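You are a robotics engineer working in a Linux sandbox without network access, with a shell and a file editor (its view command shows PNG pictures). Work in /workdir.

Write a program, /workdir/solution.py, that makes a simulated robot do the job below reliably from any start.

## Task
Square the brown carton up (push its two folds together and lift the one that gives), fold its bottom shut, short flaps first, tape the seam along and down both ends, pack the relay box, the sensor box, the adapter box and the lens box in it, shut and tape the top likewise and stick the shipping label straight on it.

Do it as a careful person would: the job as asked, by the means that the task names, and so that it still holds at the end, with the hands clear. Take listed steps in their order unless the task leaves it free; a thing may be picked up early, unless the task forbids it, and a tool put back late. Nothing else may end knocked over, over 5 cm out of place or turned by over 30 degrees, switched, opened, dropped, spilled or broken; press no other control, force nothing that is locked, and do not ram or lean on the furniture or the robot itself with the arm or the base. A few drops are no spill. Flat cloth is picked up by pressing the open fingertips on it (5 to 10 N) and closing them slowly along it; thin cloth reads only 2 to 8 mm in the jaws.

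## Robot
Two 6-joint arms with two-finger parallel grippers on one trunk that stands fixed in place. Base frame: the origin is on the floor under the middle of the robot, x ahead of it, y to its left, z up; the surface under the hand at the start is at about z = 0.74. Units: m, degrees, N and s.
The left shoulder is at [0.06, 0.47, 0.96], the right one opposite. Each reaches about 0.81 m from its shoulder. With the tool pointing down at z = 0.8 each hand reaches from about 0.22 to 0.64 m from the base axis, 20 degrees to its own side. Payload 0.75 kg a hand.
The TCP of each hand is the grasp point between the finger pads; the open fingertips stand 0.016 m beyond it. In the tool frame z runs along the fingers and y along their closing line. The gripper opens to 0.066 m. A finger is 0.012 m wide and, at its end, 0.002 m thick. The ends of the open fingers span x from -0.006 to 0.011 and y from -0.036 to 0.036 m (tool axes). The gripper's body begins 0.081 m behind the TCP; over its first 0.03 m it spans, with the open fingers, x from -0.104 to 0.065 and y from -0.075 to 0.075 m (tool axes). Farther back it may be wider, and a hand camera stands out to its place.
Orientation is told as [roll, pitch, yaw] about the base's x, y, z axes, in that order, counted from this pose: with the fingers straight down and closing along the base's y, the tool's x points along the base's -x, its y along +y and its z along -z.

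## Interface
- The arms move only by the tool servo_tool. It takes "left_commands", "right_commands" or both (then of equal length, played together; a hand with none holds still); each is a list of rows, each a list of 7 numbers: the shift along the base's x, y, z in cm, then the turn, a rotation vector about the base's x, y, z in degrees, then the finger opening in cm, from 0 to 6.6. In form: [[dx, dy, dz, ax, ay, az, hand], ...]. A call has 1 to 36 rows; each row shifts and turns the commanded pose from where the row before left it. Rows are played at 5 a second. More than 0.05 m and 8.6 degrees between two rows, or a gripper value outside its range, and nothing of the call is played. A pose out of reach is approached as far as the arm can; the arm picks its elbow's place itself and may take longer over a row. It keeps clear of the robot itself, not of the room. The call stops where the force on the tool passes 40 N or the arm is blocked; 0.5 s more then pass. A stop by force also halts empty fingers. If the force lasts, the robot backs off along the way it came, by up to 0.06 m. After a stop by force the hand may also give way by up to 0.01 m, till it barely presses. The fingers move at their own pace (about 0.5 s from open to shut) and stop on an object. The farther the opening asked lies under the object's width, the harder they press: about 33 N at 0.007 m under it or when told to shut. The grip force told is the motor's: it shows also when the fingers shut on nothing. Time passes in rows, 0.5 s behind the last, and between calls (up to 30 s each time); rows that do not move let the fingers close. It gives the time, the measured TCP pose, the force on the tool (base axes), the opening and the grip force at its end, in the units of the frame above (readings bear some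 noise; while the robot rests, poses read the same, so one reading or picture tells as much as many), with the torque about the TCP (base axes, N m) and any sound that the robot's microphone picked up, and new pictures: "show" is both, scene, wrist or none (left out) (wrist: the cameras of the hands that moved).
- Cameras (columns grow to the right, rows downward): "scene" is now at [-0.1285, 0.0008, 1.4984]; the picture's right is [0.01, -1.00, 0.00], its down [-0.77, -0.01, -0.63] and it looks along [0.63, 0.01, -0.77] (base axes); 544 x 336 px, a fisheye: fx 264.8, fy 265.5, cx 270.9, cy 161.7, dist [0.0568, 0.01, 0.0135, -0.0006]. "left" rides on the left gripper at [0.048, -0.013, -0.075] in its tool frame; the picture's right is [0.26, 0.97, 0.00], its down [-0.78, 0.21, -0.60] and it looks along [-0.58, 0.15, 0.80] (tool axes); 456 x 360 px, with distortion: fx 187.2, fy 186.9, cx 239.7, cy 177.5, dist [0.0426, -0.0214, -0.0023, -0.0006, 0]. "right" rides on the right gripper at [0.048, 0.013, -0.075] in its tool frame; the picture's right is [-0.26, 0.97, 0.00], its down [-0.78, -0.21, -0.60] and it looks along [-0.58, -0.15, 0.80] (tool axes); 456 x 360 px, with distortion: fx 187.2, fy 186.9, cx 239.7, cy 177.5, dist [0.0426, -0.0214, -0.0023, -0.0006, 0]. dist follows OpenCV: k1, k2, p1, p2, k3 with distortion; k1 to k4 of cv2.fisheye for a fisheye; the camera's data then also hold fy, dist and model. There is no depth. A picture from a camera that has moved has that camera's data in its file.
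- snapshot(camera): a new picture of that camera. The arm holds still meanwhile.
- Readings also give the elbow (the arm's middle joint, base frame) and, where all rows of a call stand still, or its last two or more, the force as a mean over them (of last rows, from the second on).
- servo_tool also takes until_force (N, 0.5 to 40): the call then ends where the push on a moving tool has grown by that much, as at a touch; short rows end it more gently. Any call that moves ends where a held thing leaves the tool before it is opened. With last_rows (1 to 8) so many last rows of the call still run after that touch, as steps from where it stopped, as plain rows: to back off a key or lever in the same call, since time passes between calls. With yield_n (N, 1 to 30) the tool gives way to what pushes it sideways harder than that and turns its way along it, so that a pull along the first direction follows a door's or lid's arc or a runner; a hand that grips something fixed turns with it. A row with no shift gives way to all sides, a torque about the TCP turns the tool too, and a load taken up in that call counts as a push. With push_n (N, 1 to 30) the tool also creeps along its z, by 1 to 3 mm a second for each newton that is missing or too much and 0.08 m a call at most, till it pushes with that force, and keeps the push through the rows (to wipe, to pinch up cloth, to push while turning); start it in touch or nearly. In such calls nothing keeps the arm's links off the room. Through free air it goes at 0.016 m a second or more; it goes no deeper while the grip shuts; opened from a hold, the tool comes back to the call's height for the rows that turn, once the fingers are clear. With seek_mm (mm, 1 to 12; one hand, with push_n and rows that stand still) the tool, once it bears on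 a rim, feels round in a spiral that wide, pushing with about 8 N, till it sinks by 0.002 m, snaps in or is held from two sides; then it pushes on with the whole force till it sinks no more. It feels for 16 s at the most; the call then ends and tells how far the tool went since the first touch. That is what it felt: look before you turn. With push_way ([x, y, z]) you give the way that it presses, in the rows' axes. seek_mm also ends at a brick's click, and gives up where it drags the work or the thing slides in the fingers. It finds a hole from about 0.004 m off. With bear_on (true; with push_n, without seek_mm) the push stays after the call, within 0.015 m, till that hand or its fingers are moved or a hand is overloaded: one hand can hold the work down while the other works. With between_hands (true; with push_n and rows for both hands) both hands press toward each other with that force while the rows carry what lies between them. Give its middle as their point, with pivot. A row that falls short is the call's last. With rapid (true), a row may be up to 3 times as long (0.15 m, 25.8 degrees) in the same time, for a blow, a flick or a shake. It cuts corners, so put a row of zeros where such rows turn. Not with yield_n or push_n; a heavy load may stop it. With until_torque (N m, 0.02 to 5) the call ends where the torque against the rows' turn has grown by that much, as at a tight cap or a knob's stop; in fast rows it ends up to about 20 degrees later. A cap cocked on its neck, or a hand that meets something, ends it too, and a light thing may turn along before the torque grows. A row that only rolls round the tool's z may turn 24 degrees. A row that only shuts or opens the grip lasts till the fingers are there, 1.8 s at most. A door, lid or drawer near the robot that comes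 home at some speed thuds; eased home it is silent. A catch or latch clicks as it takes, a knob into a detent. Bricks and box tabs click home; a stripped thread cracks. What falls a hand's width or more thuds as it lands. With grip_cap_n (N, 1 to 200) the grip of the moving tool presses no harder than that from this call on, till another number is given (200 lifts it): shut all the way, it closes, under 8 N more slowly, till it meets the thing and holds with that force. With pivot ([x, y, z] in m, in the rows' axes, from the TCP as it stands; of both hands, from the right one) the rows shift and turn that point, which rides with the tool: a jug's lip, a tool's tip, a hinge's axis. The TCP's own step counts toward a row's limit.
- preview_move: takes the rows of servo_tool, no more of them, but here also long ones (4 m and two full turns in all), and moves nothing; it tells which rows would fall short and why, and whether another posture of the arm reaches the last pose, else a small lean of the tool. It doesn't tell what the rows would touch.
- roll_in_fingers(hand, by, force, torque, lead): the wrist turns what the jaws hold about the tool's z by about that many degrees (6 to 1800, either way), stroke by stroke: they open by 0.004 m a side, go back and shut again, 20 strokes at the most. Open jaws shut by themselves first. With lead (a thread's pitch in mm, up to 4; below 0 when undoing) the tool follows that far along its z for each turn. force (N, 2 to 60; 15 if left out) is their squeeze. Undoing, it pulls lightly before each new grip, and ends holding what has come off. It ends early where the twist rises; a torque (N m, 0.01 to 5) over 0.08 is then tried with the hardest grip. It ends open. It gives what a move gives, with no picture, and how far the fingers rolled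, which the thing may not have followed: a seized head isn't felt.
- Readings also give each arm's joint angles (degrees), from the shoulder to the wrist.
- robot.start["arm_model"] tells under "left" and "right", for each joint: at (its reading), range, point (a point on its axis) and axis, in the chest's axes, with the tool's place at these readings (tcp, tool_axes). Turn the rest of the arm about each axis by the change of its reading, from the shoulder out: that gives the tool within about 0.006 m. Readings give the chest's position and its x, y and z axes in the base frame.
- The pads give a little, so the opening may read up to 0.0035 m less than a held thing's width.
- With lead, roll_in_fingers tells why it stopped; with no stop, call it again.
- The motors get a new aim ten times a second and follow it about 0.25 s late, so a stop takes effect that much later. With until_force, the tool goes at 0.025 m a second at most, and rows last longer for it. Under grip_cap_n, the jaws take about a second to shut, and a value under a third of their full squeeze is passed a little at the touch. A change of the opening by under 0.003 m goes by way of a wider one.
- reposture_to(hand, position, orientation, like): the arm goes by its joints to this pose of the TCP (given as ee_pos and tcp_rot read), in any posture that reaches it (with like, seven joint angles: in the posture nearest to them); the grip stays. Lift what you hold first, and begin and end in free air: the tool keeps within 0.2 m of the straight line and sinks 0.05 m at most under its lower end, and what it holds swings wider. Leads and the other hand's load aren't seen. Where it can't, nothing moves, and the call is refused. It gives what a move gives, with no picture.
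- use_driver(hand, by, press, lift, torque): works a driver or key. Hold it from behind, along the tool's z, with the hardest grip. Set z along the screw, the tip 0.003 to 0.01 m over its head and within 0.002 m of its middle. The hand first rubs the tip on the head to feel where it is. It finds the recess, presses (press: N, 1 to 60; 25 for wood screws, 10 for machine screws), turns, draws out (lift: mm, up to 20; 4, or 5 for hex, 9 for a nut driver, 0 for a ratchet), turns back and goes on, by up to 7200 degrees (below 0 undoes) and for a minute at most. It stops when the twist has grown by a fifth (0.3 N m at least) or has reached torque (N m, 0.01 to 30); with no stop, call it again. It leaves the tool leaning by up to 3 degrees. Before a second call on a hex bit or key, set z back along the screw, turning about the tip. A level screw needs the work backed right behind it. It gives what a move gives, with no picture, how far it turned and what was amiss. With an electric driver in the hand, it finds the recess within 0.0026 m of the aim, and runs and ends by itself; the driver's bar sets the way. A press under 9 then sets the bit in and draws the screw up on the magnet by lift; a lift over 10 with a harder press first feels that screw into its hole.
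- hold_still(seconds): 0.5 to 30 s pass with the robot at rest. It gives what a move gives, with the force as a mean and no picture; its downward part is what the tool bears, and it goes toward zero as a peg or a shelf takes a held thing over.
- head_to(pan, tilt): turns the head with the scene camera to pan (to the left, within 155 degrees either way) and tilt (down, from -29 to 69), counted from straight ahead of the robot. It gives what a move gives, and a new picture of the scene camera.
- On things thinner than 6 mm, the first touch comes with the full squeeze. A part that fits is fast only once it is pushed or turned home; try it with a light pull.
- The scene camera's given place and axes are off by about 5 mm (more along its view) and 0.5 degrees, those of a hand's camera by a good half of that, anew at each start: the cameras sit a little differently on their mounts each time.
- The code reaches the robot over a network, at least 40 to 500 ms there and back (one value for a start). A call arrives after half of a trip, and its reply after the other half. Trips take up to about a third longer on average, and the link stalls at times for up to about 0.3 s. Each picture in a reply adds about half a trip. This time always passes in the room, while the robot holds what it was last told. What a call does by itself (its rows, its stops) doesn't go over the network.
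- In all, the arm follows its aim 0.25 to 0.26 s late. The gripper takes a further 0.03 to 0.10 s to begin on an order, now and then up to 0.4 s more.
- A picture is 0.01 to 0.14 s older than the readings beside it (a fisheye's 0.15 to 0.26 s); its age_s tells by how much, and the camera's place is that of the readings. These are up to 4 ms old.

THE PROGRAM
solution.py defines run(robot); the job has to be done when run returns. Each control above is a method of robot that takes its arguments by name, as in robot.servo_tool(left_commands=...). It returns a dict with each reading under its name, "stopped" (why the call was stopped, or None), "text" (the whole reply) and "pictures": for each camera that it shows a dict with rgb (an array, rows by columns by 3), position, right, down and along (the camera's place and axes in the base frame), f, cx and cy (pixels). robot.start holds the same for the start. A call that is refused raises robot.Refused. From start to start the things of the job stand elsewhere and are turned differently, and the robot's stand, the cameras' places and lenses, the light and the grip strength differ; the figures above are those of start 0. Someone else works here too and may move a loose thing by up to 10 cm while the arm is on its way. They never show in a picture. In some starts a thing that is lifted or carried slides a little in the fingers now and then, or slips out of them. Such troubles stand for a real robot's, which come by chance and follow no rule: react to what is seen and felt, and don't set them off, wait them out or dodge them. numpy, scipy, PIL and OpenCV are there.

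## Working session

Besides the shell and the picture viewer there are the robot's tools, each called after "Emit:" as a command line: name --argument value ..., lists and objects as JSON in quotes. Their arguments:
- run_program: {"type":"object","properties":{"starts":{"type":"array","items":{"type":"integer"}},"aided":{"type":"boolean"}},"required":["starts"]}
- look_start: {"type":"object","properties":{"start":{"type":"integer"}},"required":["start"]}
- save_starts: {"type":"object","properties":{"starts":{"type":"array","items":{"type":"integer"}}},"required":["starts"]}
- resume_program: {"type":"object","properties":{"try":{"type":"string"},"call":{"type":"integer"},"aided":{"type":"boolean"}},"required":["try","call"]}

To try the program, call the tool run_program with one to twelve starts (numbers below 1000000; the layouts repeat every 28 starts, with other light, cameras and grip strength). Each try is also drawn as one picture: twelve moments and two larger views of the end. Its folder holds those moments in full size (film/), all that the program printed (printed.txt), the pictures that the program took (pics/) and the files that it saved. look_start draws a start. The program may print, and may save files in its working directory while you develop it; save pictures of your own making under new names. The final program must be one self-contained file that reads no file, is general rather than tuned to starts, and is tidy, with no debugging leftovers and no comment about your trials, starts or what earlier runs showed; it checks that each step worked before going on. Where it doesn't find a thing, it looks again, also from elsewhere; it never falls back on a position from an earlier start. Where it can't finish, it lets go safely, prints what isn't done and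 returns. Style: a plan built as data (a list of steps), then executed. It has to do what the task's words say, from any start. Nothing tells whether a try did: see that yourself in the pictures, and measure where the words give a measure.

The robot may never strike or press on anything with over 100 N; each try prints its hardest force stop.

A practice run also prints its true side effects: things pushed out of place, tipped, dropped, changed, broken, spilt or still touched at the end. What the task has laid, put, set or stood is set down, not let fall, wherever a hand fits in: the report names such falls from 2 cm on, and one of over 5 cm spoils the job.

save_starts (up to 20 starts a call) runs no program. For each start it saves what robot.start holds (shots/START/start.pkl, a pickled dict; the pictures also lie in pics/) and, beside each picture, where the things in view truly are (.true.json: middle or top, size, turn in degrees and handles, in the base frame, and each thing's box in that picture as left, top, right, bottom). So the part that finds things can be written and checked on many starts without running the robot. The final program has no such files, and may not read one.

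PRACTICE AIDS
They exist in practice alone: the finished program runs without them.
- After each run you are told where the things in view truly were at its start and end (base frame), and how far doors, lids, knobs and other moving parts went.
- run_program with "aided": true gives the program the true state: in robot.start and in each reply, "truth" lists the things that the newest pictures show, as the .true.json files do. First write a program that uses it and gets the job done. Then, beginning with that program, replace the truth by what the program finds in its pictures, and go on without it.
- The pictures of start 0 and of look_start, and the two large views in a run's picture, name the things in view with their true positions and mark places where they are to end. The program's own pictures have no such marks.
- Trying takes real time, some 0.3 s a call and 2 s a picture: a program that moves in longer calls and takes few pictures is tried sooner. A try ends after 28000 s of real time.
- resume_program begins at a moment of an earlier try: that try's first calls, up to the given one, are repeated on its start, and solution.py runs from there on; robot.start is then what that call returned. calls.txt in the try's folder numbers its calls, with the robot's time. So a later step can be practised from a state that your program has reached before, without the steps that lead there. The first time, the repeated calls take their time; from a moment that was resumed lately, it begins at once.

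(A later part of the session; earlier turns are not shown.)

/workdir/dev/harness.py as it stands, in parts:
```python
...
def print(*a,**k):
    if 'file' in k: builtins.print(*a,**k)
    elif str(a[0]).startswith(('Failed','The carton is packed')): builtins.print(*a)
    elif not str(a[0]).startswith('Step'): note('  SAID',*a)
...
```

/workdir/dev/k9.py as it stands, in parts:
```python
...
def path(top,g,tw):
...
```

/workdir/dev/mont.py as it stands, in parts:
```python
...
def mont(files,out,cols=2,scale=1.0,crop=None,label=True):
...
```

View /workdir/runs/059_start93/film.png

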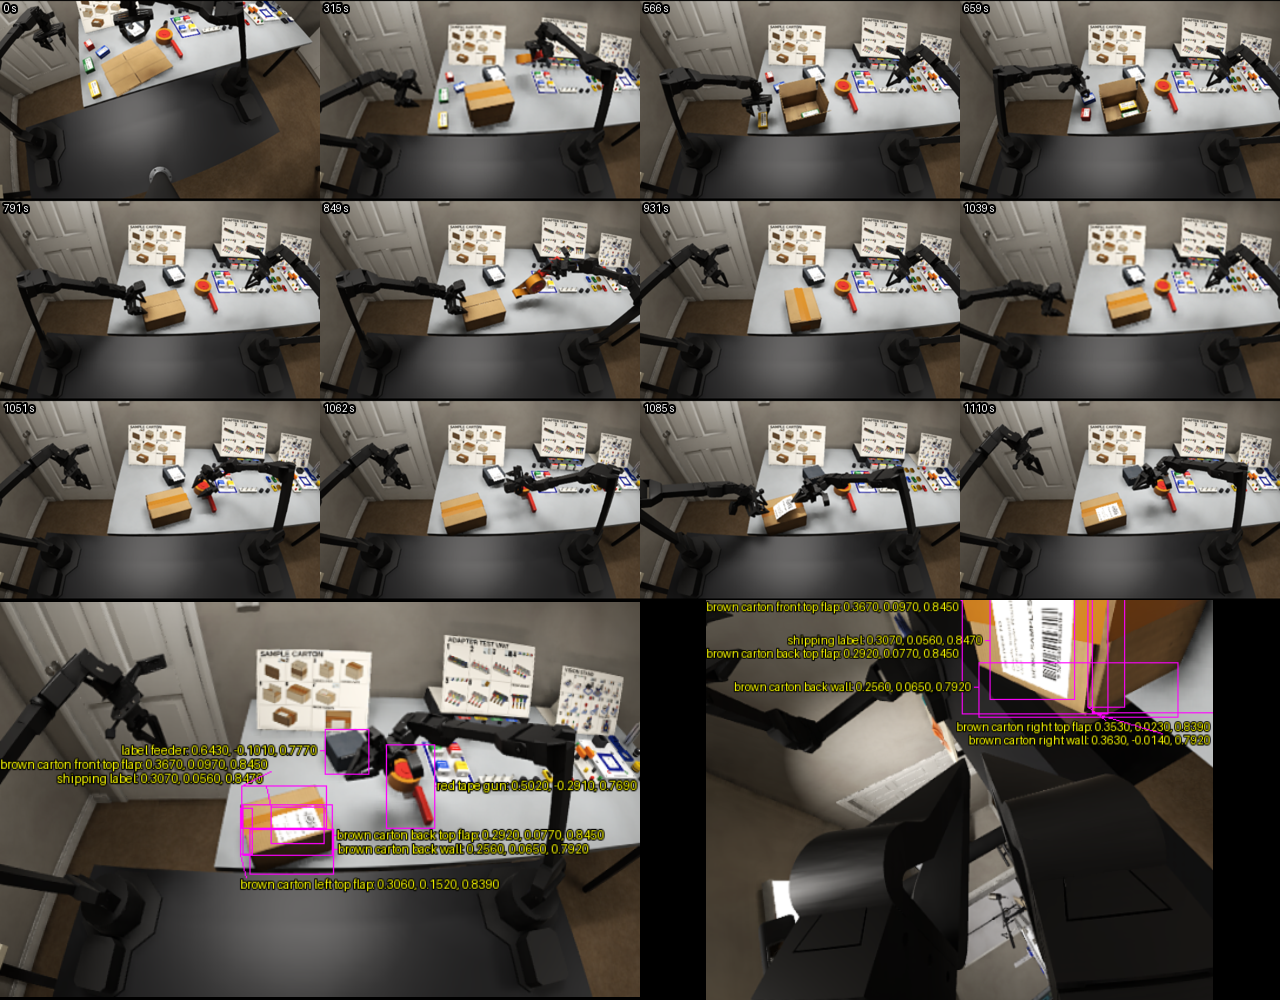

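```bash
cd /workdir && for s in 85 93 95; do ls runs/059_start$s/pics | tail -5 | tr '\n' ' '; echo; ls runs/059_start$s/film | tr '\n' ' '; echo; done; cat dev/mont.py; wc -l src/*.py; cat src/k_plan.py
```

```text
443_left.png 450_scene.json 450_scene.png 451_scene.json 451_scene.png 
00_0s.png 01_293s.png 02_489s.png 03_566s.png 04_695s.png 05_764s.png 06_774s.png 07_818s.png 08_894s.png 09_913s.png 10_926s.png 11_948s.png 
461_left.png 468_scene.json 468_scene.png 469_scene.json 469_scene.png 
00_0s.png 01_315s.png 02_566s.png 03_659s.png 04_791s.png 05_849s.png 06_931s.png 07_1039s.png 08_1051s.png 09_1062s.png 10_1085s.png 11_1110s.png 
471_left.png 478_scene.json 478_scene.png 479_scene.json 479_scene.png 
00_0s.png 01_327s.png 02_590s.png 03_687s.png 04_803s.png 05_957s.png 06_993s.png 07_1048s.png 08_1122s.png 09_1136s.png 10_1154s.png 11_1180s.png 
import sys,cv2,numpy as np
def mont(files,out,cols=2,scale=1.0,crop=None,label=True):
    ims=[]
    for f in files:
        im=cv2.imread(f) if isinstance(f,str) else f
        if crop: im=im[crop[1]:crop[3],crop[0]:crop[2]]
        im=cv2.resize(im,None,fx=scale,fy=scale,interpolation=cv2.INTER_CUBIC if scale>1 else cv2.INTER_AREA)
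        if label and isinstance(f,str): cv2.putText(im,'/'.join(f.split('/')[-3:])[-34:],(3,12),0,0.4,(0,255,255),1)
        ims.append(im)
    h=max(i.shape[0] for i in ims);w=max(i.shape[1] for i in ims)
    rows=(len(ims)+cols-1)//cols
    M=np.zeros((rows*h,cols*w,3),np.uint8)
    for k,i in enumerate(ims): M[k//cols*h:k//cols*h+i.shape[0],k%cols*w:k%cols*w+i.shape[1]]=i
    cv2.imwrite(out,M)
if __name__=='__main__':
    out=sys.argv[1];cols=int(sys.argv[2]);scale=float(sys.argv[3]);crop=None;a=sys.argv[4:]
    if ',' in a[0]: crop=list(map(int,a[0].split(',')));a=a[1:]
    mont(a,out,cols,scale,crop)
  164 src/a_geometry.py
  332 src/b_arms.py
  236 src/c_vision.py
  114 src/d_things.py
  145 src/e_survey.py
  374 src/f_carton.py
  295 src/g_tape.py
  208 src/h_pack.py
  112 src/i_label.py
   85 src/k_plan.py
 2065 total
# ---------------------------------------------------------------- the job

def finish(job):
    job.lift(0.08, *HANDS)


PLAN = [
    ("calibrate the arms and cameras", calibrate),
    ("find the things", find_all),
    ("square the carton up", square_up),
    ("stand it bottom up", stand_bottom_up, level(0.36, -0.05, 10)),
    ("fold the short bottom flaps", fold_short_flaps, 150),
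    ("fold the long bottom flaps", fold_long_flaps),
    ("tape the bottom seam from one end", tape_seam),
    ("turn the carton a quarter round", spin, 1, (0.36, -0.01, 102)),
    ("turn it another quarter", spin, 2, (0.375, -0.045, 106)),
    ("tape the bottom seam from the other end", tape_seam),
    ("turn the carton upright", turn_upright, level(0.355, -0.02, 14)),
    ("spread the long top flaps", spread_long_flaps),
    ("pack the relay box", pack, "relay"),
    ("pack the sensor box", pack, "sensor"),
    ("draw the lens box near", clear_the_way, "lens"),
    ("pack the adapter box", pack, "adapter"),
    ("pack the lens box", pack, "lens"),
    ("set the carton straight", set_straight, level(0.355, -0.02, 14)),
    ("fold the short top flaps", fold_short_flaps, 135),
    ("fold the long top flaps", fold_long_flaps),
    ("tape the top seam from one end", tape_seam),
    ("turn the carton a quarter round", spin, 1, (0.36, -0.01, 104)),
    ("turn it another quarter", spin, 2, (0.375, -0.045, 110)),
    ("tape the top seam from the other end", tape_seam),
    ("make room for the label", push_left, 0.1),
    ("take the label", take_label),
    ("stick the label on", stick_label),
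    ("look at the label", check_label),
    ("clear the hands", finish),
]


def back_off(job):
    """Draws the hands back from what they touch; only the one that holds the flaps shut stays."""
    for hand, arm in job.arms.items():
        if arm.holds is not job.carton and arm.now[2, 3] < 1.02:
            if arm.holds is None and arm.gap > arm.grip + 0.002:
                job.insist(leg(rows=3, **{hand + "_grip": min(OPEN, arm.gap + 0.01)}))
            back = shifted(arm.now, 0.01 * Z - 0.025 * arm.now[:3, 2])
            job.insist(leg(0.015, **{hand: back}), leg(**{hand: shifted(back, 0.06 * Z)}))


def attempt(job, step, *arguments):
    """Carries a step out, three times at the most, and tells whether it worked."""
    for _ in range(3):
        try:
            step(job, *arguments)
            return True
        except (Trouble, job.robot.Refused) as trouble:
            note("TROUBLE", trouble)  #D
            print(f"Trouble: {trouble}.")
        with contextlib.suppress(Trouble, job.robot.Refused):
            back_off(job)
    return False


def let_go(job):
    """Sets down what the hands still hold and draws them clear."""
    if has_gun(job):
        lay_gun_down(job)
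    for name in BOXES:
        if has_box(job, name):
            put_box_back(job, name)
    job.left.carry()
    back_off(job)


def run(robot):
    job = Job(robot)
    for number, (words, step, *arguments) in enumerate(PLAN):
        begin(words)  #D
        print(f"Step {number + 1}: {words}.")
        if not attempt(job, step, *arguments):
            attempt(job, let_go)
            print("Failed:", words); return  #D
            print("Not done: " + "; ".join(entry[0] for entry in PLAN[number:]) + ".")
            return
    print("The carton is packed, taped and labelled.")
```

```bash
cd /workdir && python3 - <<'E'
import glob,sys
sys.path.insert(0,'dev')
from mont import mont
fs=[]
for s in (85,93,95):
    p=sorted(glob.glob(f'runs/059_start{s}/pics/*_scene.png'))
    fs+= [p[-3],p[-1]]
print(fs)
mont(fs,'/tmp/m.png',2,3.0,(130,110,340,260))
E
cat src/a_geometry.py src/b_arms.py
```

```text
['runs/059_start85/pics/442_scene.png', 'runs/059_start85/pics/451_scene.png', 'runs/059_start93/pics/460_scene.png', 'runs/059_start93/pics/469_scene.png', 'runs/059_start95/pics/470_scene.png', 'runs/059_start95/pics/479_scene.png']
"""Squares a flat carton up, closes and tapes its bottom, packs four boxes, seals the top and labels it.

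The job is the list PLAN at the end of this file. Each step looks, acts and checks its result.
Poses are 4 x 4 matrices in the base frame; lengths are in m, angles in degrees, forces in N.
"""
import contextlib
import itertools
import re

import cv2
import numpy as np
from scipy.spatial.transform import Rotation

X, Y, Z = np.eye(3)
HANDS = ("left", "right")
SIDE = {"left": 1.0, "right": -1.0}
DOWN = np.diag([-1.0, 1.0, -1.0])
TIP = np.array([0.0025, 0.0, 0.016])
OPEN = 0.066
TABLE = 0.74


class Trouble(Exception):
    """A step did not give what it should."""


class Stopped(Trouble):
    """The robot broke a move off."""


class Strayed(Stopped):
    """An arm could not follow its way."""


def expect(holds, otherwise):
    if not holds:
        raise Trouble(otherwise)


# ---------------------------------------------------------------- geometry

def unit(v):
    v = np.asarray(v, float)
    return v / np.linalg.norm(v, axis=-1, keepdims=True)


def sin(degrees):
    return np.sin(np.radians(degrees))


def cos(degrees):
    return np.cos(np.radians(degrees))


def wrap(degrees, period=360.0):
    return (degrees + period / 2) % period - period / 2


def from_rotvec(v):
    return Rotation.from_rotvec(np.radians(v)).as_matrix()


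def rot(axis, degrees):
    return from_rotvec(unit(axis) * degrees)


def rotvec(R):
    return np.degrees(Rotation.from_matrix(R).as_rotvec())


def axes(z, x=None, y=None):
    """The rotation with this z whose x, or y, lies nearest to the one given."""
    z = unit(z)
    if x is None:
        x = np.cross(y, z)
    x = unit(x - np.dot(x, z) * z)
    return np.column_stack([x, np.cross(z, x), z])


def pose(p=(0, 0, 0), R=np.eye(3)):
    T = np.eye(4)
    T[:3, :3], T[:3, 3] = R, p
    return T


def level(x, y, yaw, z=TABLE):
    return pose([x, y, z], rot(Z, yaw))


def yaw_of(T):
    return np.degrees(np.arctan2(T[1, 0], T[0, 0]))


def inv(T):
    return np.linalg.inv(T)


def at(T, points):
    return np.asarray(points, float) @ T[:3, :3].T + T[:3, 3]


def shifted(T, by):
    return pose(T[:3, 3] + by, T[:3, :3])


def turned(T, point, axis, degrees):
    R = rot(axis, degrees)
    return pose(point + R @ (T[:3, 3] - point), R @ T[:3, :3])


def between(A, B, s):
    R = from_rotvec(s * rotvec(B[:3, :3] @ A[:3, :3].T)) @ A[:3, :3]
    return pose(A[:3, 3] + s * (B[:3, 3] - A[:3, 3]), R)


def apart(A, B):
    """How far two poses are from each other: a length and an angle."""
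    return np.linalg.norm(B[:3, 3] - A[:3, 3]), np.linalg.norm(rotvec(B[:3, :3] @ A[:3, :3].T))


def near(A, B, length, angle):
    far, turn = apart(A, B)
    return far < length and turn < angle


class Prism:
    """A convex body: a polygon, given counter-clockwise, drawn out along the z of its pose."""

    def __init__(self, polygon, low, high, T=np.eye(4), colour=None):
        polygon, self.colour = np.asarray(polygon, float), colour
        rings = [at(T, np.c_[polygon, np.full(len(polygon), z)]) for z in (low, high)]
        self.corners = np.vstack(rings)
        self.edges = [(a, b) for ring in rings for a, b in zip(ring, np.roll(ring, -1, 0))] + list(zip(*rings))
        sides = unit(np.cross(np.roll(rings[0], -1, 0) - rings[0], T[:3, 2]))
        self.normals = np.vstack([sides, -T[:3, 2], T[:3, 2]])
        self.offsets = np.sum(self.normals * np.vstack([rings[0], rings[0][0], rings[1][0]]), 1)

    def distance(self, points):
        return (points @ self.normals.T - self.offsets).max(-1)

    def depth(self, eye, points):
        """Where the rays from the eye through the points enter the body: 1 at the point, infinite for a miss."""
        rate = (points - eye) @ self.normals.T
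        rate[np.abs(rate) < 1e-12] = 1e-12
        reach = (self.offsets - self.normals @ eye) / rate
        enter, leave = np.where(rate < 0, reach, 0).max(-1), np.where(rate > 0, reach, np.inf).min(-1)
        return np.where(enter < leave, enter, np.inf)


def block(x, y, z, T=np.eye(4), colour=None):
    """A cuboid that spans these three ranges."""
    (x0, x1), (y0, y1) = sorted(x), sorted(y)
    return Prism([(x0, y0), (x1, y0), (x1, y1), (x0, y1)], min(z), max(z), T, colour)


def disc(centre, radius, z, T, colour):
    angles = np.arange(0, 360, 15)
    return Prism(np.c_[cos(angles), sin(angles)] * radius * 1.006 + centre, min(z), max(z), T, colour)


def both(half):
    return -half, half


# ---------------------------------------------------------------- the arms

class Arm:
    """Kinematics of one soft arm. All poses are those of the point between the fingertips."""

    JOINTS = [0, 1, 3, 4, 5, 6]
    PLAY = np.array([0.15, 0.15, 0.55, 0.2, 0.25, 0.18])
    PLAY_PER_LEVER = np.array([0, 2.2, 0, 0, 0, 0])
    SAG_PER_LEVER = np.array([0, 2.7, 1.5, 0, 0, 0])
    GIVE = np.array([0.4, 0.3, 0.2, 0.8, 0.5, 1.0])
    WRIST = np.array([0, 0, -0.216])
    BALLS = np.array([[0, 0, -0.05, 0.025], [0, -0.045, -0.125, 0.035], [0, 0.045, -0.125, 0.035],
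                      [-0.075, 0, -0.145, 0.038], [0.046, 0, -0.091, 0.024], [0, 0, -0.17, 0.045]])

    def __init__(self, name, start):
        model, chest = start["arm_model"][name], np.array(start["chest position"])
        self.name = name
        self.zero = np.array(model["at"])[self.JOINTS]
        self.range = np.array(model["range"])[self.JOINTS]
        self.points = np.array(model["point"])[self.JOINTS] + chest
        self.axes = unit(np.array(model["axis"])[self.JOINTS])
        self.shoulder = self.points[1]
        R = Rotation.from_matrix(np.array(model["tool_axes"]).T).as_matrix()
        self.tool = pose(np.array(model["tcp"]) + chest + R @ TIP, R)
        self.offset = np.zeros(6)
        self.carry()
        self.read(start)
        self.grip = min(OPEN, self.gap)
        self.restart()

    def carry(self, thing=None, balls=(), weight=0.0, middle=(0, 0, 0), contact=(0, 0, 0)):
        """Notes what the hand holds: its bulk, its weight, and the point with which it presses."""
        self.holds, self.load, self.weight = thing, np.reshape(balls, (-1, 4)), weight
        self.middle, self.contact = np.array(middle, float), np.array(contact, float)

    def read(self, reply):
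        name = self.name
        R = Rotation.from_euler("xyz", reply[name + "_tcp_rot"], degrees=True).as_matrix() @ DOWN
        self.reading = pose(np.array(reply[name + "_ee_pos"]) + R @ TIP, R)
        self.q = self.ik(self.reading, np.array(reply[name + "_joint angles"])[self.JOINTS], 2)[0] + self.offset
        self.now = self.fk(self.q)
        self.gap = reply[name + "_finger_gap"]

    def restart(self):
        """Goes on from where the hand is, as the robot does after a stop."""
        self.slip, self.push = np.zeros(6), np.zeros(3)
        self.command, self.goal, self.aim = self.fk(self.lead(self.q)), self.now.copy(), self.q.copy()

    def trim(self, slack):
        """Has the next move make up for what the hand, in free air, is off its goal by more than the slack."""
        off = self.now[:3, 3] - self.goal[:3, 3]
        if np.abs(off).max() > .0035: note("  trim", self.name, (off * 1000).round(1))  #D
        self.command = shifted(self.command, off - np.clip(off, -slack, slack))

    def chain(self, q):
        turns = from_rotvec(self.axes * (q - self.zero)[:, None])
        T, ways, points = np.eye(4), [], []
        for R, way, point in zip(turns, self.axes, self.points):
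            ways.append(T[:3, :3] @ way)
            points.append(at(T, point))
            T = T @ pose(point - R @ point, R)
        return T @ self.tool, np.array(ways), np.array(points)

    def fk(self, q):
        return self.chain(q)[0]

    def limits(self):
        return self.range + self.offset[:, None] + [1.5, -1.5]

    def ik(self, T, q, rounds=40, free_wrist=False):
        """Joint angles for a pose, from q on, and by how much they miss it."""
        limits = self.limits()
        if free_wrist:
            limits[3:] = -720, 720
        for _ in range(rounds):
            now, ways, points = self.chain(q)
            miss = np.r_[T[:3, 3] - now[:3, 3], 0.2 * np.radians(rotvec(T[:3, :3] @ now[:3, :3].T))]
            if np.linalg.norm(miss) < 5e-5:
                break
            J = np.vstack([np.cross(ways, now[:3, 3] - points).T, 0.2 * ways.T])
            step = np.degrees(J.T @ np.linalg.solve(J @ J.T + 5e-5 * np.eye(6), miss))
            q = np.clip(q + step * min(1.0, 20 / np.abs(step).max()), *limits.T)
        return q, np.linalg.norm(miss)

    def posture(self, T, bend=1):
        """The same without a first guess, with the wrist bent to the given side."""
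        for wrist in ([0, 60, 0], [-90, -60, 0], [90, -60, 0], [0, -60, 180]):
            q, miss = self.ik(T, np.array([35.0, 20, 100, *wrist]), 80, free_wrist=True)
            if miss < 0.001 or self.stretch(T) > 0.605:
                break
        if wrap(q[4]) * bend < 0:
            q = q * [1, 1, 1, 1, -1, 1] + [0, 0, 0, 180, 0, 180]
        return self.ik(T, np.clip(wrap(q), *self.limits().T))

    def stretch(self, T):
        return np.linalg.norm(at(T, self.WRIST) - self.shoulder)

    def balls(self, q, grip=None):
        """Balls that cover the forearm, the hand and its load: rows of x, y, z and radius."""
        T, _, points = self.chain(q)
        tips = [[0, side * (grip or self.grip) / 2, -0.01, 0.01] for side in (-1, 1)]
        hand = np.vstack([tips, self.BALLS, self.load])
        forearm = np.linspace(points[2], points[4], 6)
        return np.vstack([np.c_[at(T, hand[:, :3]), hand[:, 3]], np.c_[forearm, np.full(6, 0.04)]])

    def levers(self, q):
        """Each joint's lever for the weight of the hand."""
        T, ways, points = self.chain(q)
        return np.cross(ways, at(T, [0, 0, -0.126]) - points)[:, 2]

    def lead(self, q):
        """The angles to ask for so that sag, load and friction leave the joints at q."""
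        lever = self.levers(q)
        play = self.PLAY + self.PLAY_PER_LEVER * np.abs(lever)
        T, ways, points = self.chain(q)
        give = self.GIVE * (np.cross(ways, at(T, self.contact) - points) @ self.push
                            + np.cross(ways, at(T, self.middle) - points)[:, 2] * self.weight)
        return q - self.offset + self.SAG_PER_LEVER * lever + self.slip * play + give

    def command_for(self, q):
        self.slip, self.aim = np.clip(self.slip + (q - self.aim) / 0.06, -1, 1), q
        return self.fk(self.lead(q)) @ pose(-TIP)

    def row(self, q=None):
        """The next row for servo_tool, which takes the joints to q."""
        old = self.command @ pose(-TIP)
        new = old if q is None else self.command_for(q)
        far, angle = apart(old, new)
        new = between(old, new, min(1.0, 0.049 / max(far, 1e-9), 8.5 / max(angle, 1e-9)))
        self.command = new @ pose(TIP)
        shift, turn = new[:3, 3] - old[:3, 3], rotvec(new[:3, :3] @ old[:3, :3].T)
        return [float(v) for v in (*(100 * shift), *turn, min(6.6, 100 * self.grip))]

    def take_back(self, rows):
        """Goes on from where the hand is, after these rows were left out."""
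        T = self.command @ pose(-TIP)
        for row in reversed(rows):
            T = pose(T[:3, 3] - np.array(row[:3]) / 100, from_rotvec(row[3:6]).T @ T[:3, :3])
        self.restart()
        self.command = T @ pose(TIP)


def within_reach(arm, T, limit=0.59):
    """The pose, leant toward the shoulder as far as it takes for the arm to reach it."""
    axis = np.cross(Z, arm.shoulder - T[:3, 3])
    leant = [turned(T, T[:3, 3], axis, lean) for lean in range(0, 60, 2)]
    return next((U for U in leant if arm.stretch(U) < limit), leant[-1])


def finger_corners(grip):
    """Points on the bulging side of the two wedge-shaped fingers."""
    return np.array([(0.008 + 0.35 * back, side * (grip / 2 + outer * (0.002 + 0.36 * back)), -back)
                     for back in np.arange(0, 0.09, 0.012) for side in (-1, 1) for outer in (0, 1)])


def leg(step=0.03, rows=1, **aims):
    """A straight piece of a move.

    For either hand it may give the pose to end at (left), the opening (left_grip) and
    the force to put on what the hand touches (left_push). A hand not named holds still.
    """
    return dict(aims, step=step, rows=rows)


class Rig:
    """The robot: straight moves, moves through free air, pictures and sounds."""

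    ROWS_PER_CALL = 36
    MARGIN = 0.025

    def __init__(self, robot):
        self.robot, self.readings = robot, dict(robot.start)
        self.arms = {hand: Arm(hand, self.readings) for hand in HANDS}
        self.left, self.right = self.arms["left"], self.arms["right"]
        self.mounts = {camera: np.eye(4) for camera in ("scene", *HANDS)}
        self.whites, self.things, self.sounds = {}, [], ""

    def take(self, reply):
        self.readings.update(reply)
        self.sounds += " ".join(line for line in reply["text"].split("\n") if line.startswith("heard"))
        for arm in self.arms.values():
            arm.read(self.readings)
        return reply

    def heard(self, word):
        return word in self.sounds

    def wait(self, seconds):
        self.take(self.robot.hold_still(seconds=seconds))

    def look(self, camera):
        """A new picture, with the place at which its camera truly is."""
        view = View(self.take(self.robot.snapshot(camera=camera))["pictures"][camera])
        if camera in HANDS:
            view.T = self.arms[camera].now @ inv(self.arms[camera].reading) @ view.T
        view.T = view.T @ self.mounts[camera]
        if camera not in self.whites:
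            self.whites[camera] = view.table_colour()
        view.balance(self.whites[camera])
        return view

    def play(self, rows):
        """Has the robot play rows. A row that falls short ends its call; if only by a little, the rest follows."""
        self.sounds, shortfalls = "", 0
        while any(rows.values()):
            commands = {hand + "_commands": part[:self.ROWS_PER_CALL] for hand, part in rows.items()}
            reply = self.take(self.robot.servo_tool(**commands))
            if reply["stopped"]:
                for hand in rows:
                    self.arms[hand].restart()
                    if f"({hand} hand): the held thing left" in reply["stopped"]:
                        self.arms[hand].carry()
                raise Stopped(re.split(r";| \(the ", reply["stopped"])[0])
            short = re.search(r"out of reach.*\(row (\d+):.*short by ([\d.]+) m and ([\d.]+) degrees", reply["text"])
            rows = {hand: part[int(short[1]) if short else self.ROWS_PER_CALL:] for hand, part in rows.items()}
            shortfalls += bool(short)
            if short and (float(short[2]) > 0.009 or float(short[3]) > 5 or shortfalls > 5):
                for hand, part in rows.items():
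                    self.arms[hand].take_back(part)
                raise Strayed("a hand could not follow its way")

    def go(self, *legs):
        """Moves the hands along straight legs."""
        rows = {hand: [] for hand in HANDS if any(key.startswith(hand) for part in legs for key in part)}
        for part in legs:
            count = part["rows"]
            for hand in rows:
                far, angle = apart(self.arms[hand].goal, part.get(hand, self.arms[hand].goal))
                count = max(count, int(np.ceil(max(far / part["step"], angle / 5.5) - 1e-6)))
            for hand in rows:
                arm = self.arms[hand]
                arm.grip = part.get(hand + "_grip", arm.grip)
                if hand not in part and hand + "_push" not in part:
                    rows[hand] += [arm.row()] * count
                    continue
                start, end = arm.goal, part.get(hand, arm.goal)
                pushes = np.linspace(arm.push, part.get(hand + "_push", np.zeros(3)), count + 1)
                for k in range(1, count + 1):
                    arm.push = pushes[k]
                    q, miss = arm.ik(between(start, end, k / count), arm.aim)
                    if miss > .002 or np.abs(q - arm.aim).max() > 25: note("IK", hand, round(miss, 4), q.round(), once=1)  #D
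                    rows[hand].append(arm.row(q))
                arm.goal = end
        self.play(rows)

    def insist(self, *legs):
        """The same, but where friction stops the move, it is taken up again from there."""
        for _ in range(2):
            try:
                return self.go(*legs)
            except Stopped:
                hand = next(hand for hand in HANDS if hand in legs[0])
                nearest = np.argmin([apart(self.arms[hand].now, part[hand])[0] for part in legs])
                legs = legs[nearest:]
        return self.go(*legs)

    def clearance(self, hand, q, but=None):
        """How far an arm at q is from the table, the things on it but one, and the other arm."""
        arm, partner = (self.left, self.right) if hand == "left" else (self.right, self.left)
        balls, others = arm.balls(q), partner.balls(partner.aim)
        points = balls[:, :3]
        gaps = [points[:, 2] - TABLE, (np.linalg.norm(points[:, None] - others[:, :3], axis=2) - others[:, 3]).min(1)]
        gaps += [thing.distance(points) for thing in self.things if thing not in (arm.holds, but)]
        return (np.min(gaps, 0) - balls[:, 3]).min()

    def route(self, hand, q):
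        """A way by the joints to q, arched as far as it takes to keep clear."""
        start, shares, best = self.arms[hand].aim, np.linspace(0, 1, 17), None
        ends = [self.clearance(hand, end) - 0.003 for end in (start, q)]
        wanted = np.minimum(self.MARGIN, np.minimum(ends[0] + 0.1 * shares, ends[1] + 0.1 * shares[::-1]))
        for lift, swing in itertools.product((0, 8, 16, 26, 36), (0, -15, -30)):
            way = start + np.outer(shares, q - start) + np.outer(sin(180 * shares), [swing, -lift, 0, 0, 0, 0])
            room = min(self.clearance(hand, point) - least for point, least in zip(way, wanted))
            if best is None or room > best[0]:
                best = room, way
            if room >= 0:
                break
        if best[0] < 0 or lift or swing: note("route", hand, lift, swing, round(best[0], 3), np.round(ends, 3))  #D
        return best[1]

    def follow(self, hand, way):
        """Takes an arm along a list of joint angles, at an even pace."""
        arm = self.arms[hand]
        spans = [apart(arm.fk(a), arm.fk(b)) + (np.abs(b - a).max(),) for a, b in zip(way, way[1:])]
        times = np.r_[0, np.cumsum(np.max(np.array(spans) / [0.038, 7.0, 10.0], 1) + 1e-6)]
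        moments = np.linspace(0, times[-1], int(times[-1]) + 2)[1:]
        arm.goal = arm.fk(way[-1])
        self.play({hand: [arm.row(np.array([np.interp(t, times, joint) for joint in way.T])) for t in moments]})

    def travel(self, hand, T, bend=1, grip=None):
        """Takes a hand through free air to a pose. Where the wrist hangs as it straightens, it is helped over."""
        arm = self.arms[hand]
        q, miss = arm.posture(T, bend)
        if miss > .002: note("IK travel", hand, round(miss, 4), q.round())  #D
        expect(miss < 0.02, f"the {hand} hand cannot reach where it has to go")
        arm.grip, arm.push = arm.grip if grip is None else grip, np.zeros(3)
        way = self.route(hand, q)
        try:
            self.follow(hand, way)
        except Strayed:
            note("resync strayed", hand, arm.q.round(), q.round())  #D
            ahead = way[np.argmin([apart(arm.fk(point), arm.now)[0] for point in way]) + 1:]
            self.reposture(hand, next((point for point in ahead if point[4] * bend > 20), q))
            self.follow(hand, self.route(hand, q))
        if near(arm.now, arm.goal, 0.012, 3) and np.abs(arm.q - q).max() < 30:
            arm.trim(0.003)
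        else:
            note("resync", hand, np.round(apart(arm.now, arm.goal), 3), arm.q.round(), q.round())  #D
            self.reposture(hand, q)

    def reposture(self, hand, q):
        """Has the robot itself take an arm to q, which also brings its command and ours together again."""
        arm = self.arms[hand]
        T = arm.command_for(q)
        angles = Rotation.from_matrix(T[:3, :3] @ DOWN).as_euler("xyz", degrees=True)
        try:
            self.take(self.robot.reposture_to(hand=hand, position=T[:3, 3].tolist(), orientation=angles.tolist(),
                                              like=np.insert(q, 2, 0).tolist()))
        except self.robot.Refused as refusal:
            raise Trouble(f"the {hand} arm cannot get into its posture") from refusal
        arm.command, arm.goal = T @ pose(TIP), arm.fk(q)

    def lift(self, by, *hands):
        self.go(leg(**{hand: shifted(self.arms[hand].goal, Z * by) for hand in hands}))

    def park(self, *hands):
        """Takes hands to the side, where they hide nothing from the scene camera."""
        for hand in hands:
            side = SIDE[hand]
            self.travel(hand, pose([0.30, 0.34 * side - 0.04, 1.04], rot(X, -25 * side) @ rot(Z, -45 * side) @ DOWN))
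```

View /tmp/m.png

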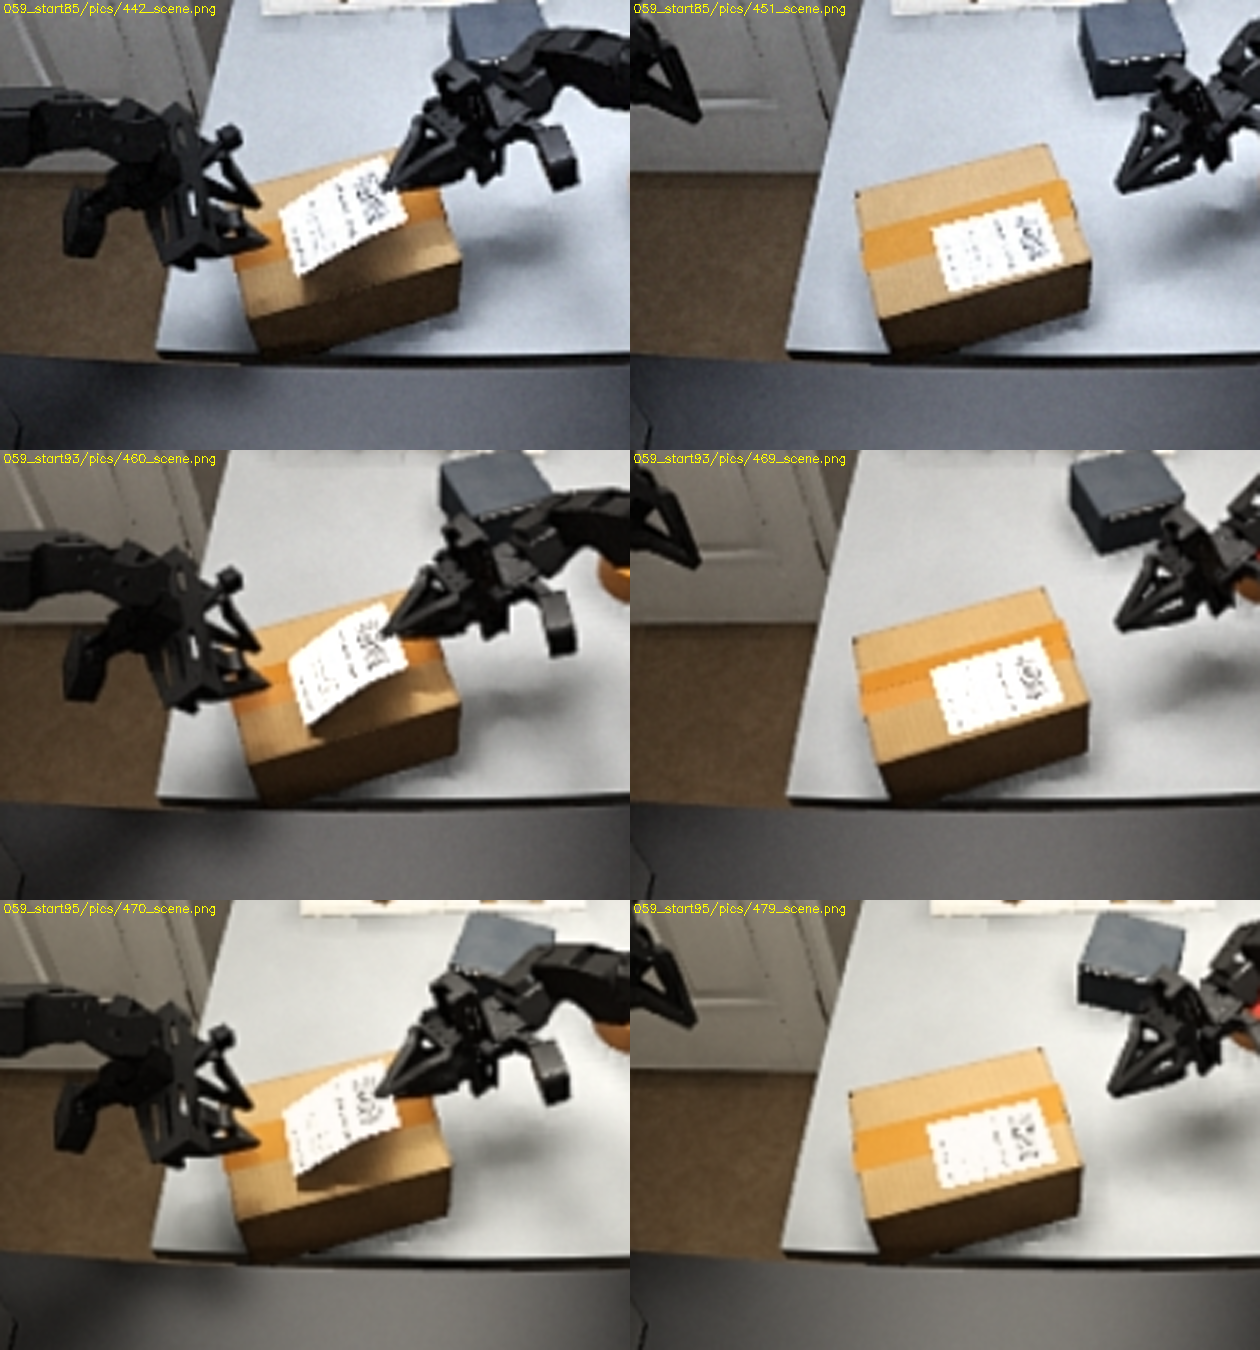

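```bash
cd /workdir && cat src/d_things.py src/e_survey.py
```

```text
# ---------------------------------------------------------------- the things

CARD = 0.0035
LENGTH, WIDTH = 0.21, 0.15
WALL, FLAP = 0.101, 0.0755
HALF_LENGTH, HALF_WIDTH = LENGTH / 2 + CARD, WIDTH / 2 + CARD
HALF_FLAT = (LENGTH + WIDTH) / 2
LABEL, FEEDER = 0.114, 0.075

# Length, width, height and colour.
BOXES = {"relay": (0.1, 0.056, 0.03, "green"), "sensor": (0.095, 0.05, 0.032, "yellow"),
         "adapter": (0.075, 0.054, 0.034, "blue"), "lens": (0.06, 0.048, 0.045, "red")}


def flat_carton(opening=2.0, frame=np.eye(4)):
    """The carton folded flat, or opened by some degrees, with y from its right fold to its left one."""
    slant, left, parts = rot(X, -opening), np.array([0, HALF_FLAT, CARD]), []
    panels = ((pose(left), LENGTH, -CARD), (pose(left - LENGTH * Y, slant), WIDTH, -CARD),
              (pose(left, slant), WIDTH, CARD), (pose(left - WIDTH * slant[:, 1]), LENGTH, CARD))
    for T, size, thick in panels:
        half = WALL / 2 - CARD * (size == WIDTH)
        parts += [block(both(half), (-size, 0), (0, thick), frame @ T, "card"),
                  block(both(half + FLAP), (CARD - size, -CARD), (0, thick), frame @ T, "card")]
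    return parts


def carton_shape(T, lower, upper):
    """The squared carton with its middle at T, its tube along T's z and its seams along T's y.

    The flaps at its lower and upper end are given as (long, short): 0 is straight out, 90 is shut.
    """
    parts = []
    for turn in (0, 90, 180, 270):
        short = turn in (90, 270)
        out, along = (LENGTH / 2, WIDTH / 2) if short else (WIDTH / 2, LENGTH / 2)
        half = WALL / 2 - CARD * short
        face = T @ pose(R=rot(Z, turn)) @ pose([out + CARD / 2, 0, 0])
        parts.append(block(both(CARD / 2), both(along + CARD / 2), both(half), face, "card"))
        for end, angles in ((pose(R=rot(X, 180)), lower), (pose(), upper)):
            hinge = face @ end @ pose([0, 0, half], rot(Y, -angles[short]))
            parts.append(block(both(CARD / 2), both(along - CARD), (0, FLAP), hinge, "card"))
    return parts


# The carton in its stages, each about the point of the table under its middle, with y along the seams.
STRAIGHT, SHUT = (0, 0), (90, 90)
ON_SIDE = pose([0, 0, HALF_WIDTH], rot(Y, 90))
ON_FLAPS = pose([0, 0, WALL / 2 + FLAP])
UPRIGHT = pose([0, 0, WALL / 2 + CARD / 2])


def box_shape(name):
    length, width, height, colour = BOXES[name]
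    return [block(both(length / 2), both(width / 2), (0, height), colour=colour)]


# The ways in which the tape gun comes to rest: as it is kept, and two more after a fall.
FLAT = pose()
ON_BACK = pose([0, 0.064, -0.002], rot(X, 180))
ON_EDGE = pose([0, 0, 0.0245], rot(Y, 46) @ rot(X, -90)) @ pose([0.1055, -0.06, 0])


def gun_shape(T=FLAT):
    """The tape gun with the middle of its roller at T, x from the handle to the nose and y toward the roll."""
    hub = (0.025, 0.026) if T[2, 2] > -0.5 else (-0.0285, -0.0275)
    return [block((-0.2925, -0.165), (0.0225, 0.0435), both(0.015), T, "red"),
            disc((-0.1055, 0.06), 0.0535, (-0.027, 0.0245), T, "roll"), disc((-0.1055, 0.06), 0.0365, hub, T, "red"),
            Prism([(-0.06, 0.012), (0.0, -0.012), (0.012, 0.0), (-0.008, 0.028), (-0.05, 0.05)], -0.029, 0.027, T)]


def label_shape():
    """The label, with x from the end that overhangs its feeder to the other."""
    return [block(both(LABEL / 2), both(0.038), (-0.0003, 0), colour="white")]


class Thing:
    """Something on the table: its shape, its pose T when last seen, and how it is looked for."""

    def __init__(self, name, shape, T, quality, turn, behind="light", bulk=()):
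        self.name, self.shape, self.T, self.area, self.bulk = name, shape, T, T[:3, 3], list(bulk)
        self.quality, self.turn, self.behind, self.spread = quality, turn, behind, on_table()

    def distance(self, points):
        points = at(inv(self.T), points)
        return np.min([body.distance(points) for body in self.shape + self.bulk], 0)


class Carton(Thing):
    """The carton, whose shape changes from step to step. Its pose is level and on the table."""

    def __init__(self):
        super().__init__("carton", flat_carton(), level(0.4, -0.05, 0), 0.55, 45)
        self.opening, self.stance, self.lower, self.upper = 2, None, None, None

    def become(self, stance, lower, upper):
        self.stance, self.lower, self.upper = stance, lower, upper
        self.shape, self.quality = carton_shape(stance, lower, upper), 0.62
        self.turn = 90 if upper == SHUT else 45
        self.spread = on_table(lean=5) if stance is ON_SIDE else on_table(skew=2)

    def flaps(self, long, short):
        self.become(self.stance, self.lower, (long, short))

    @property
    def hinges(self):
        """The frame in the middle of the upper end, level with the long flaps' hinges."""
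        return self.T @ self.stance @ pose([0, 0, WALL / 2])

    @property
    def top(self):
        """The same on the surface of the shut flaps."""
        return self.hinges @ pose([0, 0, CARD / 2])


# ---------------------------------------------------------------- finding things

# Places for a hand's camera, from the middle of the flat carton, and its roll there.
VIEWPOINTS = {
    "left": [(-0.15, -0.05, 0.28, -120), (-0.15, 0.2, 0.2, -30), (0.05, 0.25, 0.2, 0), (0.05, 0.25, 0.2, -150),
             (0.15, 0.15, 0.2, -120), (-0.2, -0.05, 0.2, -60), (-0.2, 0.1, 0.24, 90)],
    "right": [(-0.2, 0.0, 0.2, -60), (-0.2, 0.1, 0.2, 30), (0.15, -0.2, 0.2, 120), (0.0, -0.25, 0.2, 180),
              (-0.05, -0.25, 0.2, 30), (-0.1, 0.1, 0.24, 150), (0.05, -0.25, 0.2, 0)]}


def eye_pose(hand, eye, target, roll):
    """The pose in which a hand's camera is at the eye and sees the target beside the fingers."""
    R = axes(np.subtract(target, eye), x=-X) @ rot(Z, roll) @ rot(Y, 25)
    return pose(eye - R @ (np.array([0.048, -0.013 * SIDE[hand], -0.075]) - TIP), R)


def adjust(rig, shots, carton):
    """Finds the joints' offsets and the cameras' mounts that explain all pictures of the flat carton.

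    Takes them over, and gives the part of the outline that they explain for the worst camera.
    """
    cameras = (*HANDS, "scene")
    joints, hand_mount, head_mount = [0.8, 0.4, 0.4, 2.0, 1.3, 3.5], [0.003] * 3 + [0.3] * 3, [0.006] * 3 + [0.6] * 3
    spread = np.r_[joints * 2, hand_mount * 2, head_mount, on_table(0.05, 10)[:6], [0.3] * 3]
    x = np.zeros(len(spread))

    def camera_pose(camera, q, view, x):
        k = cameras.index(camera)
        moved = np.eye(4) if q is None else rig.arms[camera].fk(q + x[6 * k:6 * k + 6]) @ inv(rig.arms[camera].fk(q))
        return moved @ view.T @ nudge(x[12 + 6 * k:18 + 6 * k])

    def misses(x):
        return [rim.misses(found, carton @ nudge(x[30:36]), camera_pose(*shot, x)) - x[36 + cameras.index(shot[0])]
                for shot, rim, found in zip(shots, rims, edges)]

    rims = [Rim(flat_carton(), carton, view, 3.0 if q is None else 6.0) for _, q, view in shots]
    for reach in (32, 24, 16, 10, 6, 3, 2.5, 2):
        edges = [rim.edges(carton @ nudge(x[30:36]), reach, camera_pose(*shot, x)) for shot, rim in zip(shots, rims)]
        x = improve(lambda v: np.concatenate(misses(v)), x, spread, max(0.5, reach / 4))
    for k, camera in enumerate(cameras):
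        rig.mounts[camera] = rig.mounts[camera] @ nudge(x[12 + 6 * k:18 + 6 * k])
    for k, arm in enumerate(rig.arms.values()):
        arm.offset = arm.offset + x[6 * k:6 * k + 6]
        arm.read(rig.readings)
        arm.aim = arm.aim + x[6 * k:6 * k + 6]
        arm.goal = arm.fk(arm.aim)
    good = {camera: np.mean(np.abs(np.concatenate([m for shot, m in zip(shots, misses(x)) if shot[0] == camera])) < 1.2)
            for camera in cameras}
    note("adjust", x[:12].round(2), (x[12:30] * np.tile([1e3] * 3 + [1] * 3, 3)).round(1), x[36:].round(2), {k: round(v, 2) for k, v in good.items()}, show(carton @ nudge(x[30:36])))  #D
    adjust.last = (shots, rims, edges, misses(x), [camera_pose(*s, x) for s in shots], carton @ nudge(x[30:36]), x)  #D
    return min(good.values())


class Job(Rig):
    """The robot with what it knows of the things of the job."""

    def __init__(self, robot):
        super().__init__(robot)
        feeder = block((-0.033, 0.085), both(0.06), (-FEEDER, 0))
        self.carton = Carton()
        self.gun = Thing("tape gun", gun_shape(), level(0.6, -0.33, 0, TABLE + 0.029), 0.5, 180)
        self.label = Thing("label", label_shape(), level(0.64, -0.1, 0, TABLE + FEEDER), 0.6, 45, None, [feeder])
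        self.boxes = {name: Thing(name + " box", box_shape(name), level(0.5, 0.1, 0), 0.42, 90) for name in BOXES}
        self.things.append(Thing("robot's deck", [block((-0.3, 0.205), both(0.6), (0, 0.835))], np.eye(4), 0, 0))
        self.gun_place = self.gun_grip = self.middle = self.label_turn = None
        self.gun_lie, self.taken_at = FLAT, {}

    def free_hands(self):
        return [hand for hand in HANDS if self.arms[hand].holds is None]

    def outlooks(self, thing, cameras):
        """Pictures in which a thing may show: as the robot stands, with the hands aside, and from above it."""
        yield [self.look(camera) for camera in cameras]
        note("look again for", thing.name)  #D
        for hand in self.free_hands():
            if self.arms[hand].goal[2, 3] < 0.95:
                self.lift(0.05, hand)
            self.park(hand)
        yield [self.look("scene")]
        for hand in sorted(self.free_hands(), key=lambda hand: -SIDE[hand] * thing.T[1, 3])[:1]:
            target = thing.T[:3, 3]
            self.travel(hand, eye_pose(hand, target + [-0.14, 0.1 * SIDE[hand], 0.34], target, 0), grip=OPEN)
            yield [self.look(hand)]

    def best_fit(self, thing, views):
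        """Looks for a thing where it was, then around there, then all over its part of the table."""
        fits, centre = [], pose(thing.area, thing.T[:3, :3])
        for T, shift, turn in ((thing.T, 0.015, 6), (thing.T, 0.13, thing.turn), (centre, 0.22, thing.turn)):
            guesses = [locate(view, thing.shape, T, shift, turn, thing.spread, thing.behind).T for view in views]
            fits += [Fit(views, thing.shape, T, thing.spread, 3 * len(views), thing.behind) for T in guesses]
            best = max(fits, key=lambda fit: fit.count * fit.quality)
            if best.quality > (0.85 if shift < 0.1 else thing.quality + 0.15) and thing in self.things:
                break
        return best

    def find(self, thing, *cameras):
        """Looks where a thing is now, and gives its pose."""
        for number, views in enumerate(self.outlooks(thing, cameras or ["scene"])):
            best = self.best_fit(thing, views)
            seen(thing, best)  #D
            surprise = number == 0 and thing in self.things and apart(best.T, thing.T)[0] > 0.03
            if best.quality >= thing.quality + 0.25 * surprise:
                thing.T = best.T
                if thing is self.carton and abs(wrap(yaw_of(best.T) - 50)) > 90 and thing.upper == SHUT:
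                    thing.T = best.T @ pose(R=rot(Z, 180))
                self.things += [thing] * (thing not in self.things)
                return thing.T
        raise Trouble(f"the {thing.name} is not to be seen as it should be")

    def approach(self, thing, hover, *cameras):
        """Has hover take the hands near a thing, till a new look finds it where it was before they came."""
        for _ in range(4):
            hover(thing.T)
            before, goals = thing.T, [arm.goal for arm in self.arms.values()]
            if near(before, self.find(thing, *cameras), 0.015, 10):
                if any(arm.goal is not goal for arm, goal in zip(self.arms.values(), goals)):
                    hover(thing.T)
                return thing.T
            note("MOVED", thing.name)  #D
        raise Trouble(f"the {thing.name} does not stay in one place")


def calibrate(job):
    """Learns how the joints and the cameras truly sit, from pictures of the flat carton."""
    job.take(job.robot.head_to(pan=0, tilt=50))
    job.park(*HANDS)
    carton = job.find(job.carton)
    shots = [("scene", None, job.look("scene"))]
    for hand in HANDS:
        for *eye, roll in VIEWPOINTS[hand]:
            T = eye_pose(hand, carton[:3, 3] + eye, carton[:3, 3], roll)
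            if job.arms[hand].posture(T)[1] < 0.01:
                job.travel(hand, T, grip=OPEN)
                view = job.look(hand)
                shots.append((hand, job.arms[hand].q, view))
        job.park(hand)
    expect(near(carton, job.find(job.carton), 0.004, 1.5), "the carton was moved meanwhile")
    expect(adjust(job, shots, carton) > 0.6, "the cameras do not agree with each other")


def find_all(job):
    for thing in (job.carton, job.gun, job.label, *job.boxes.values()):
        job.find(thing)
```

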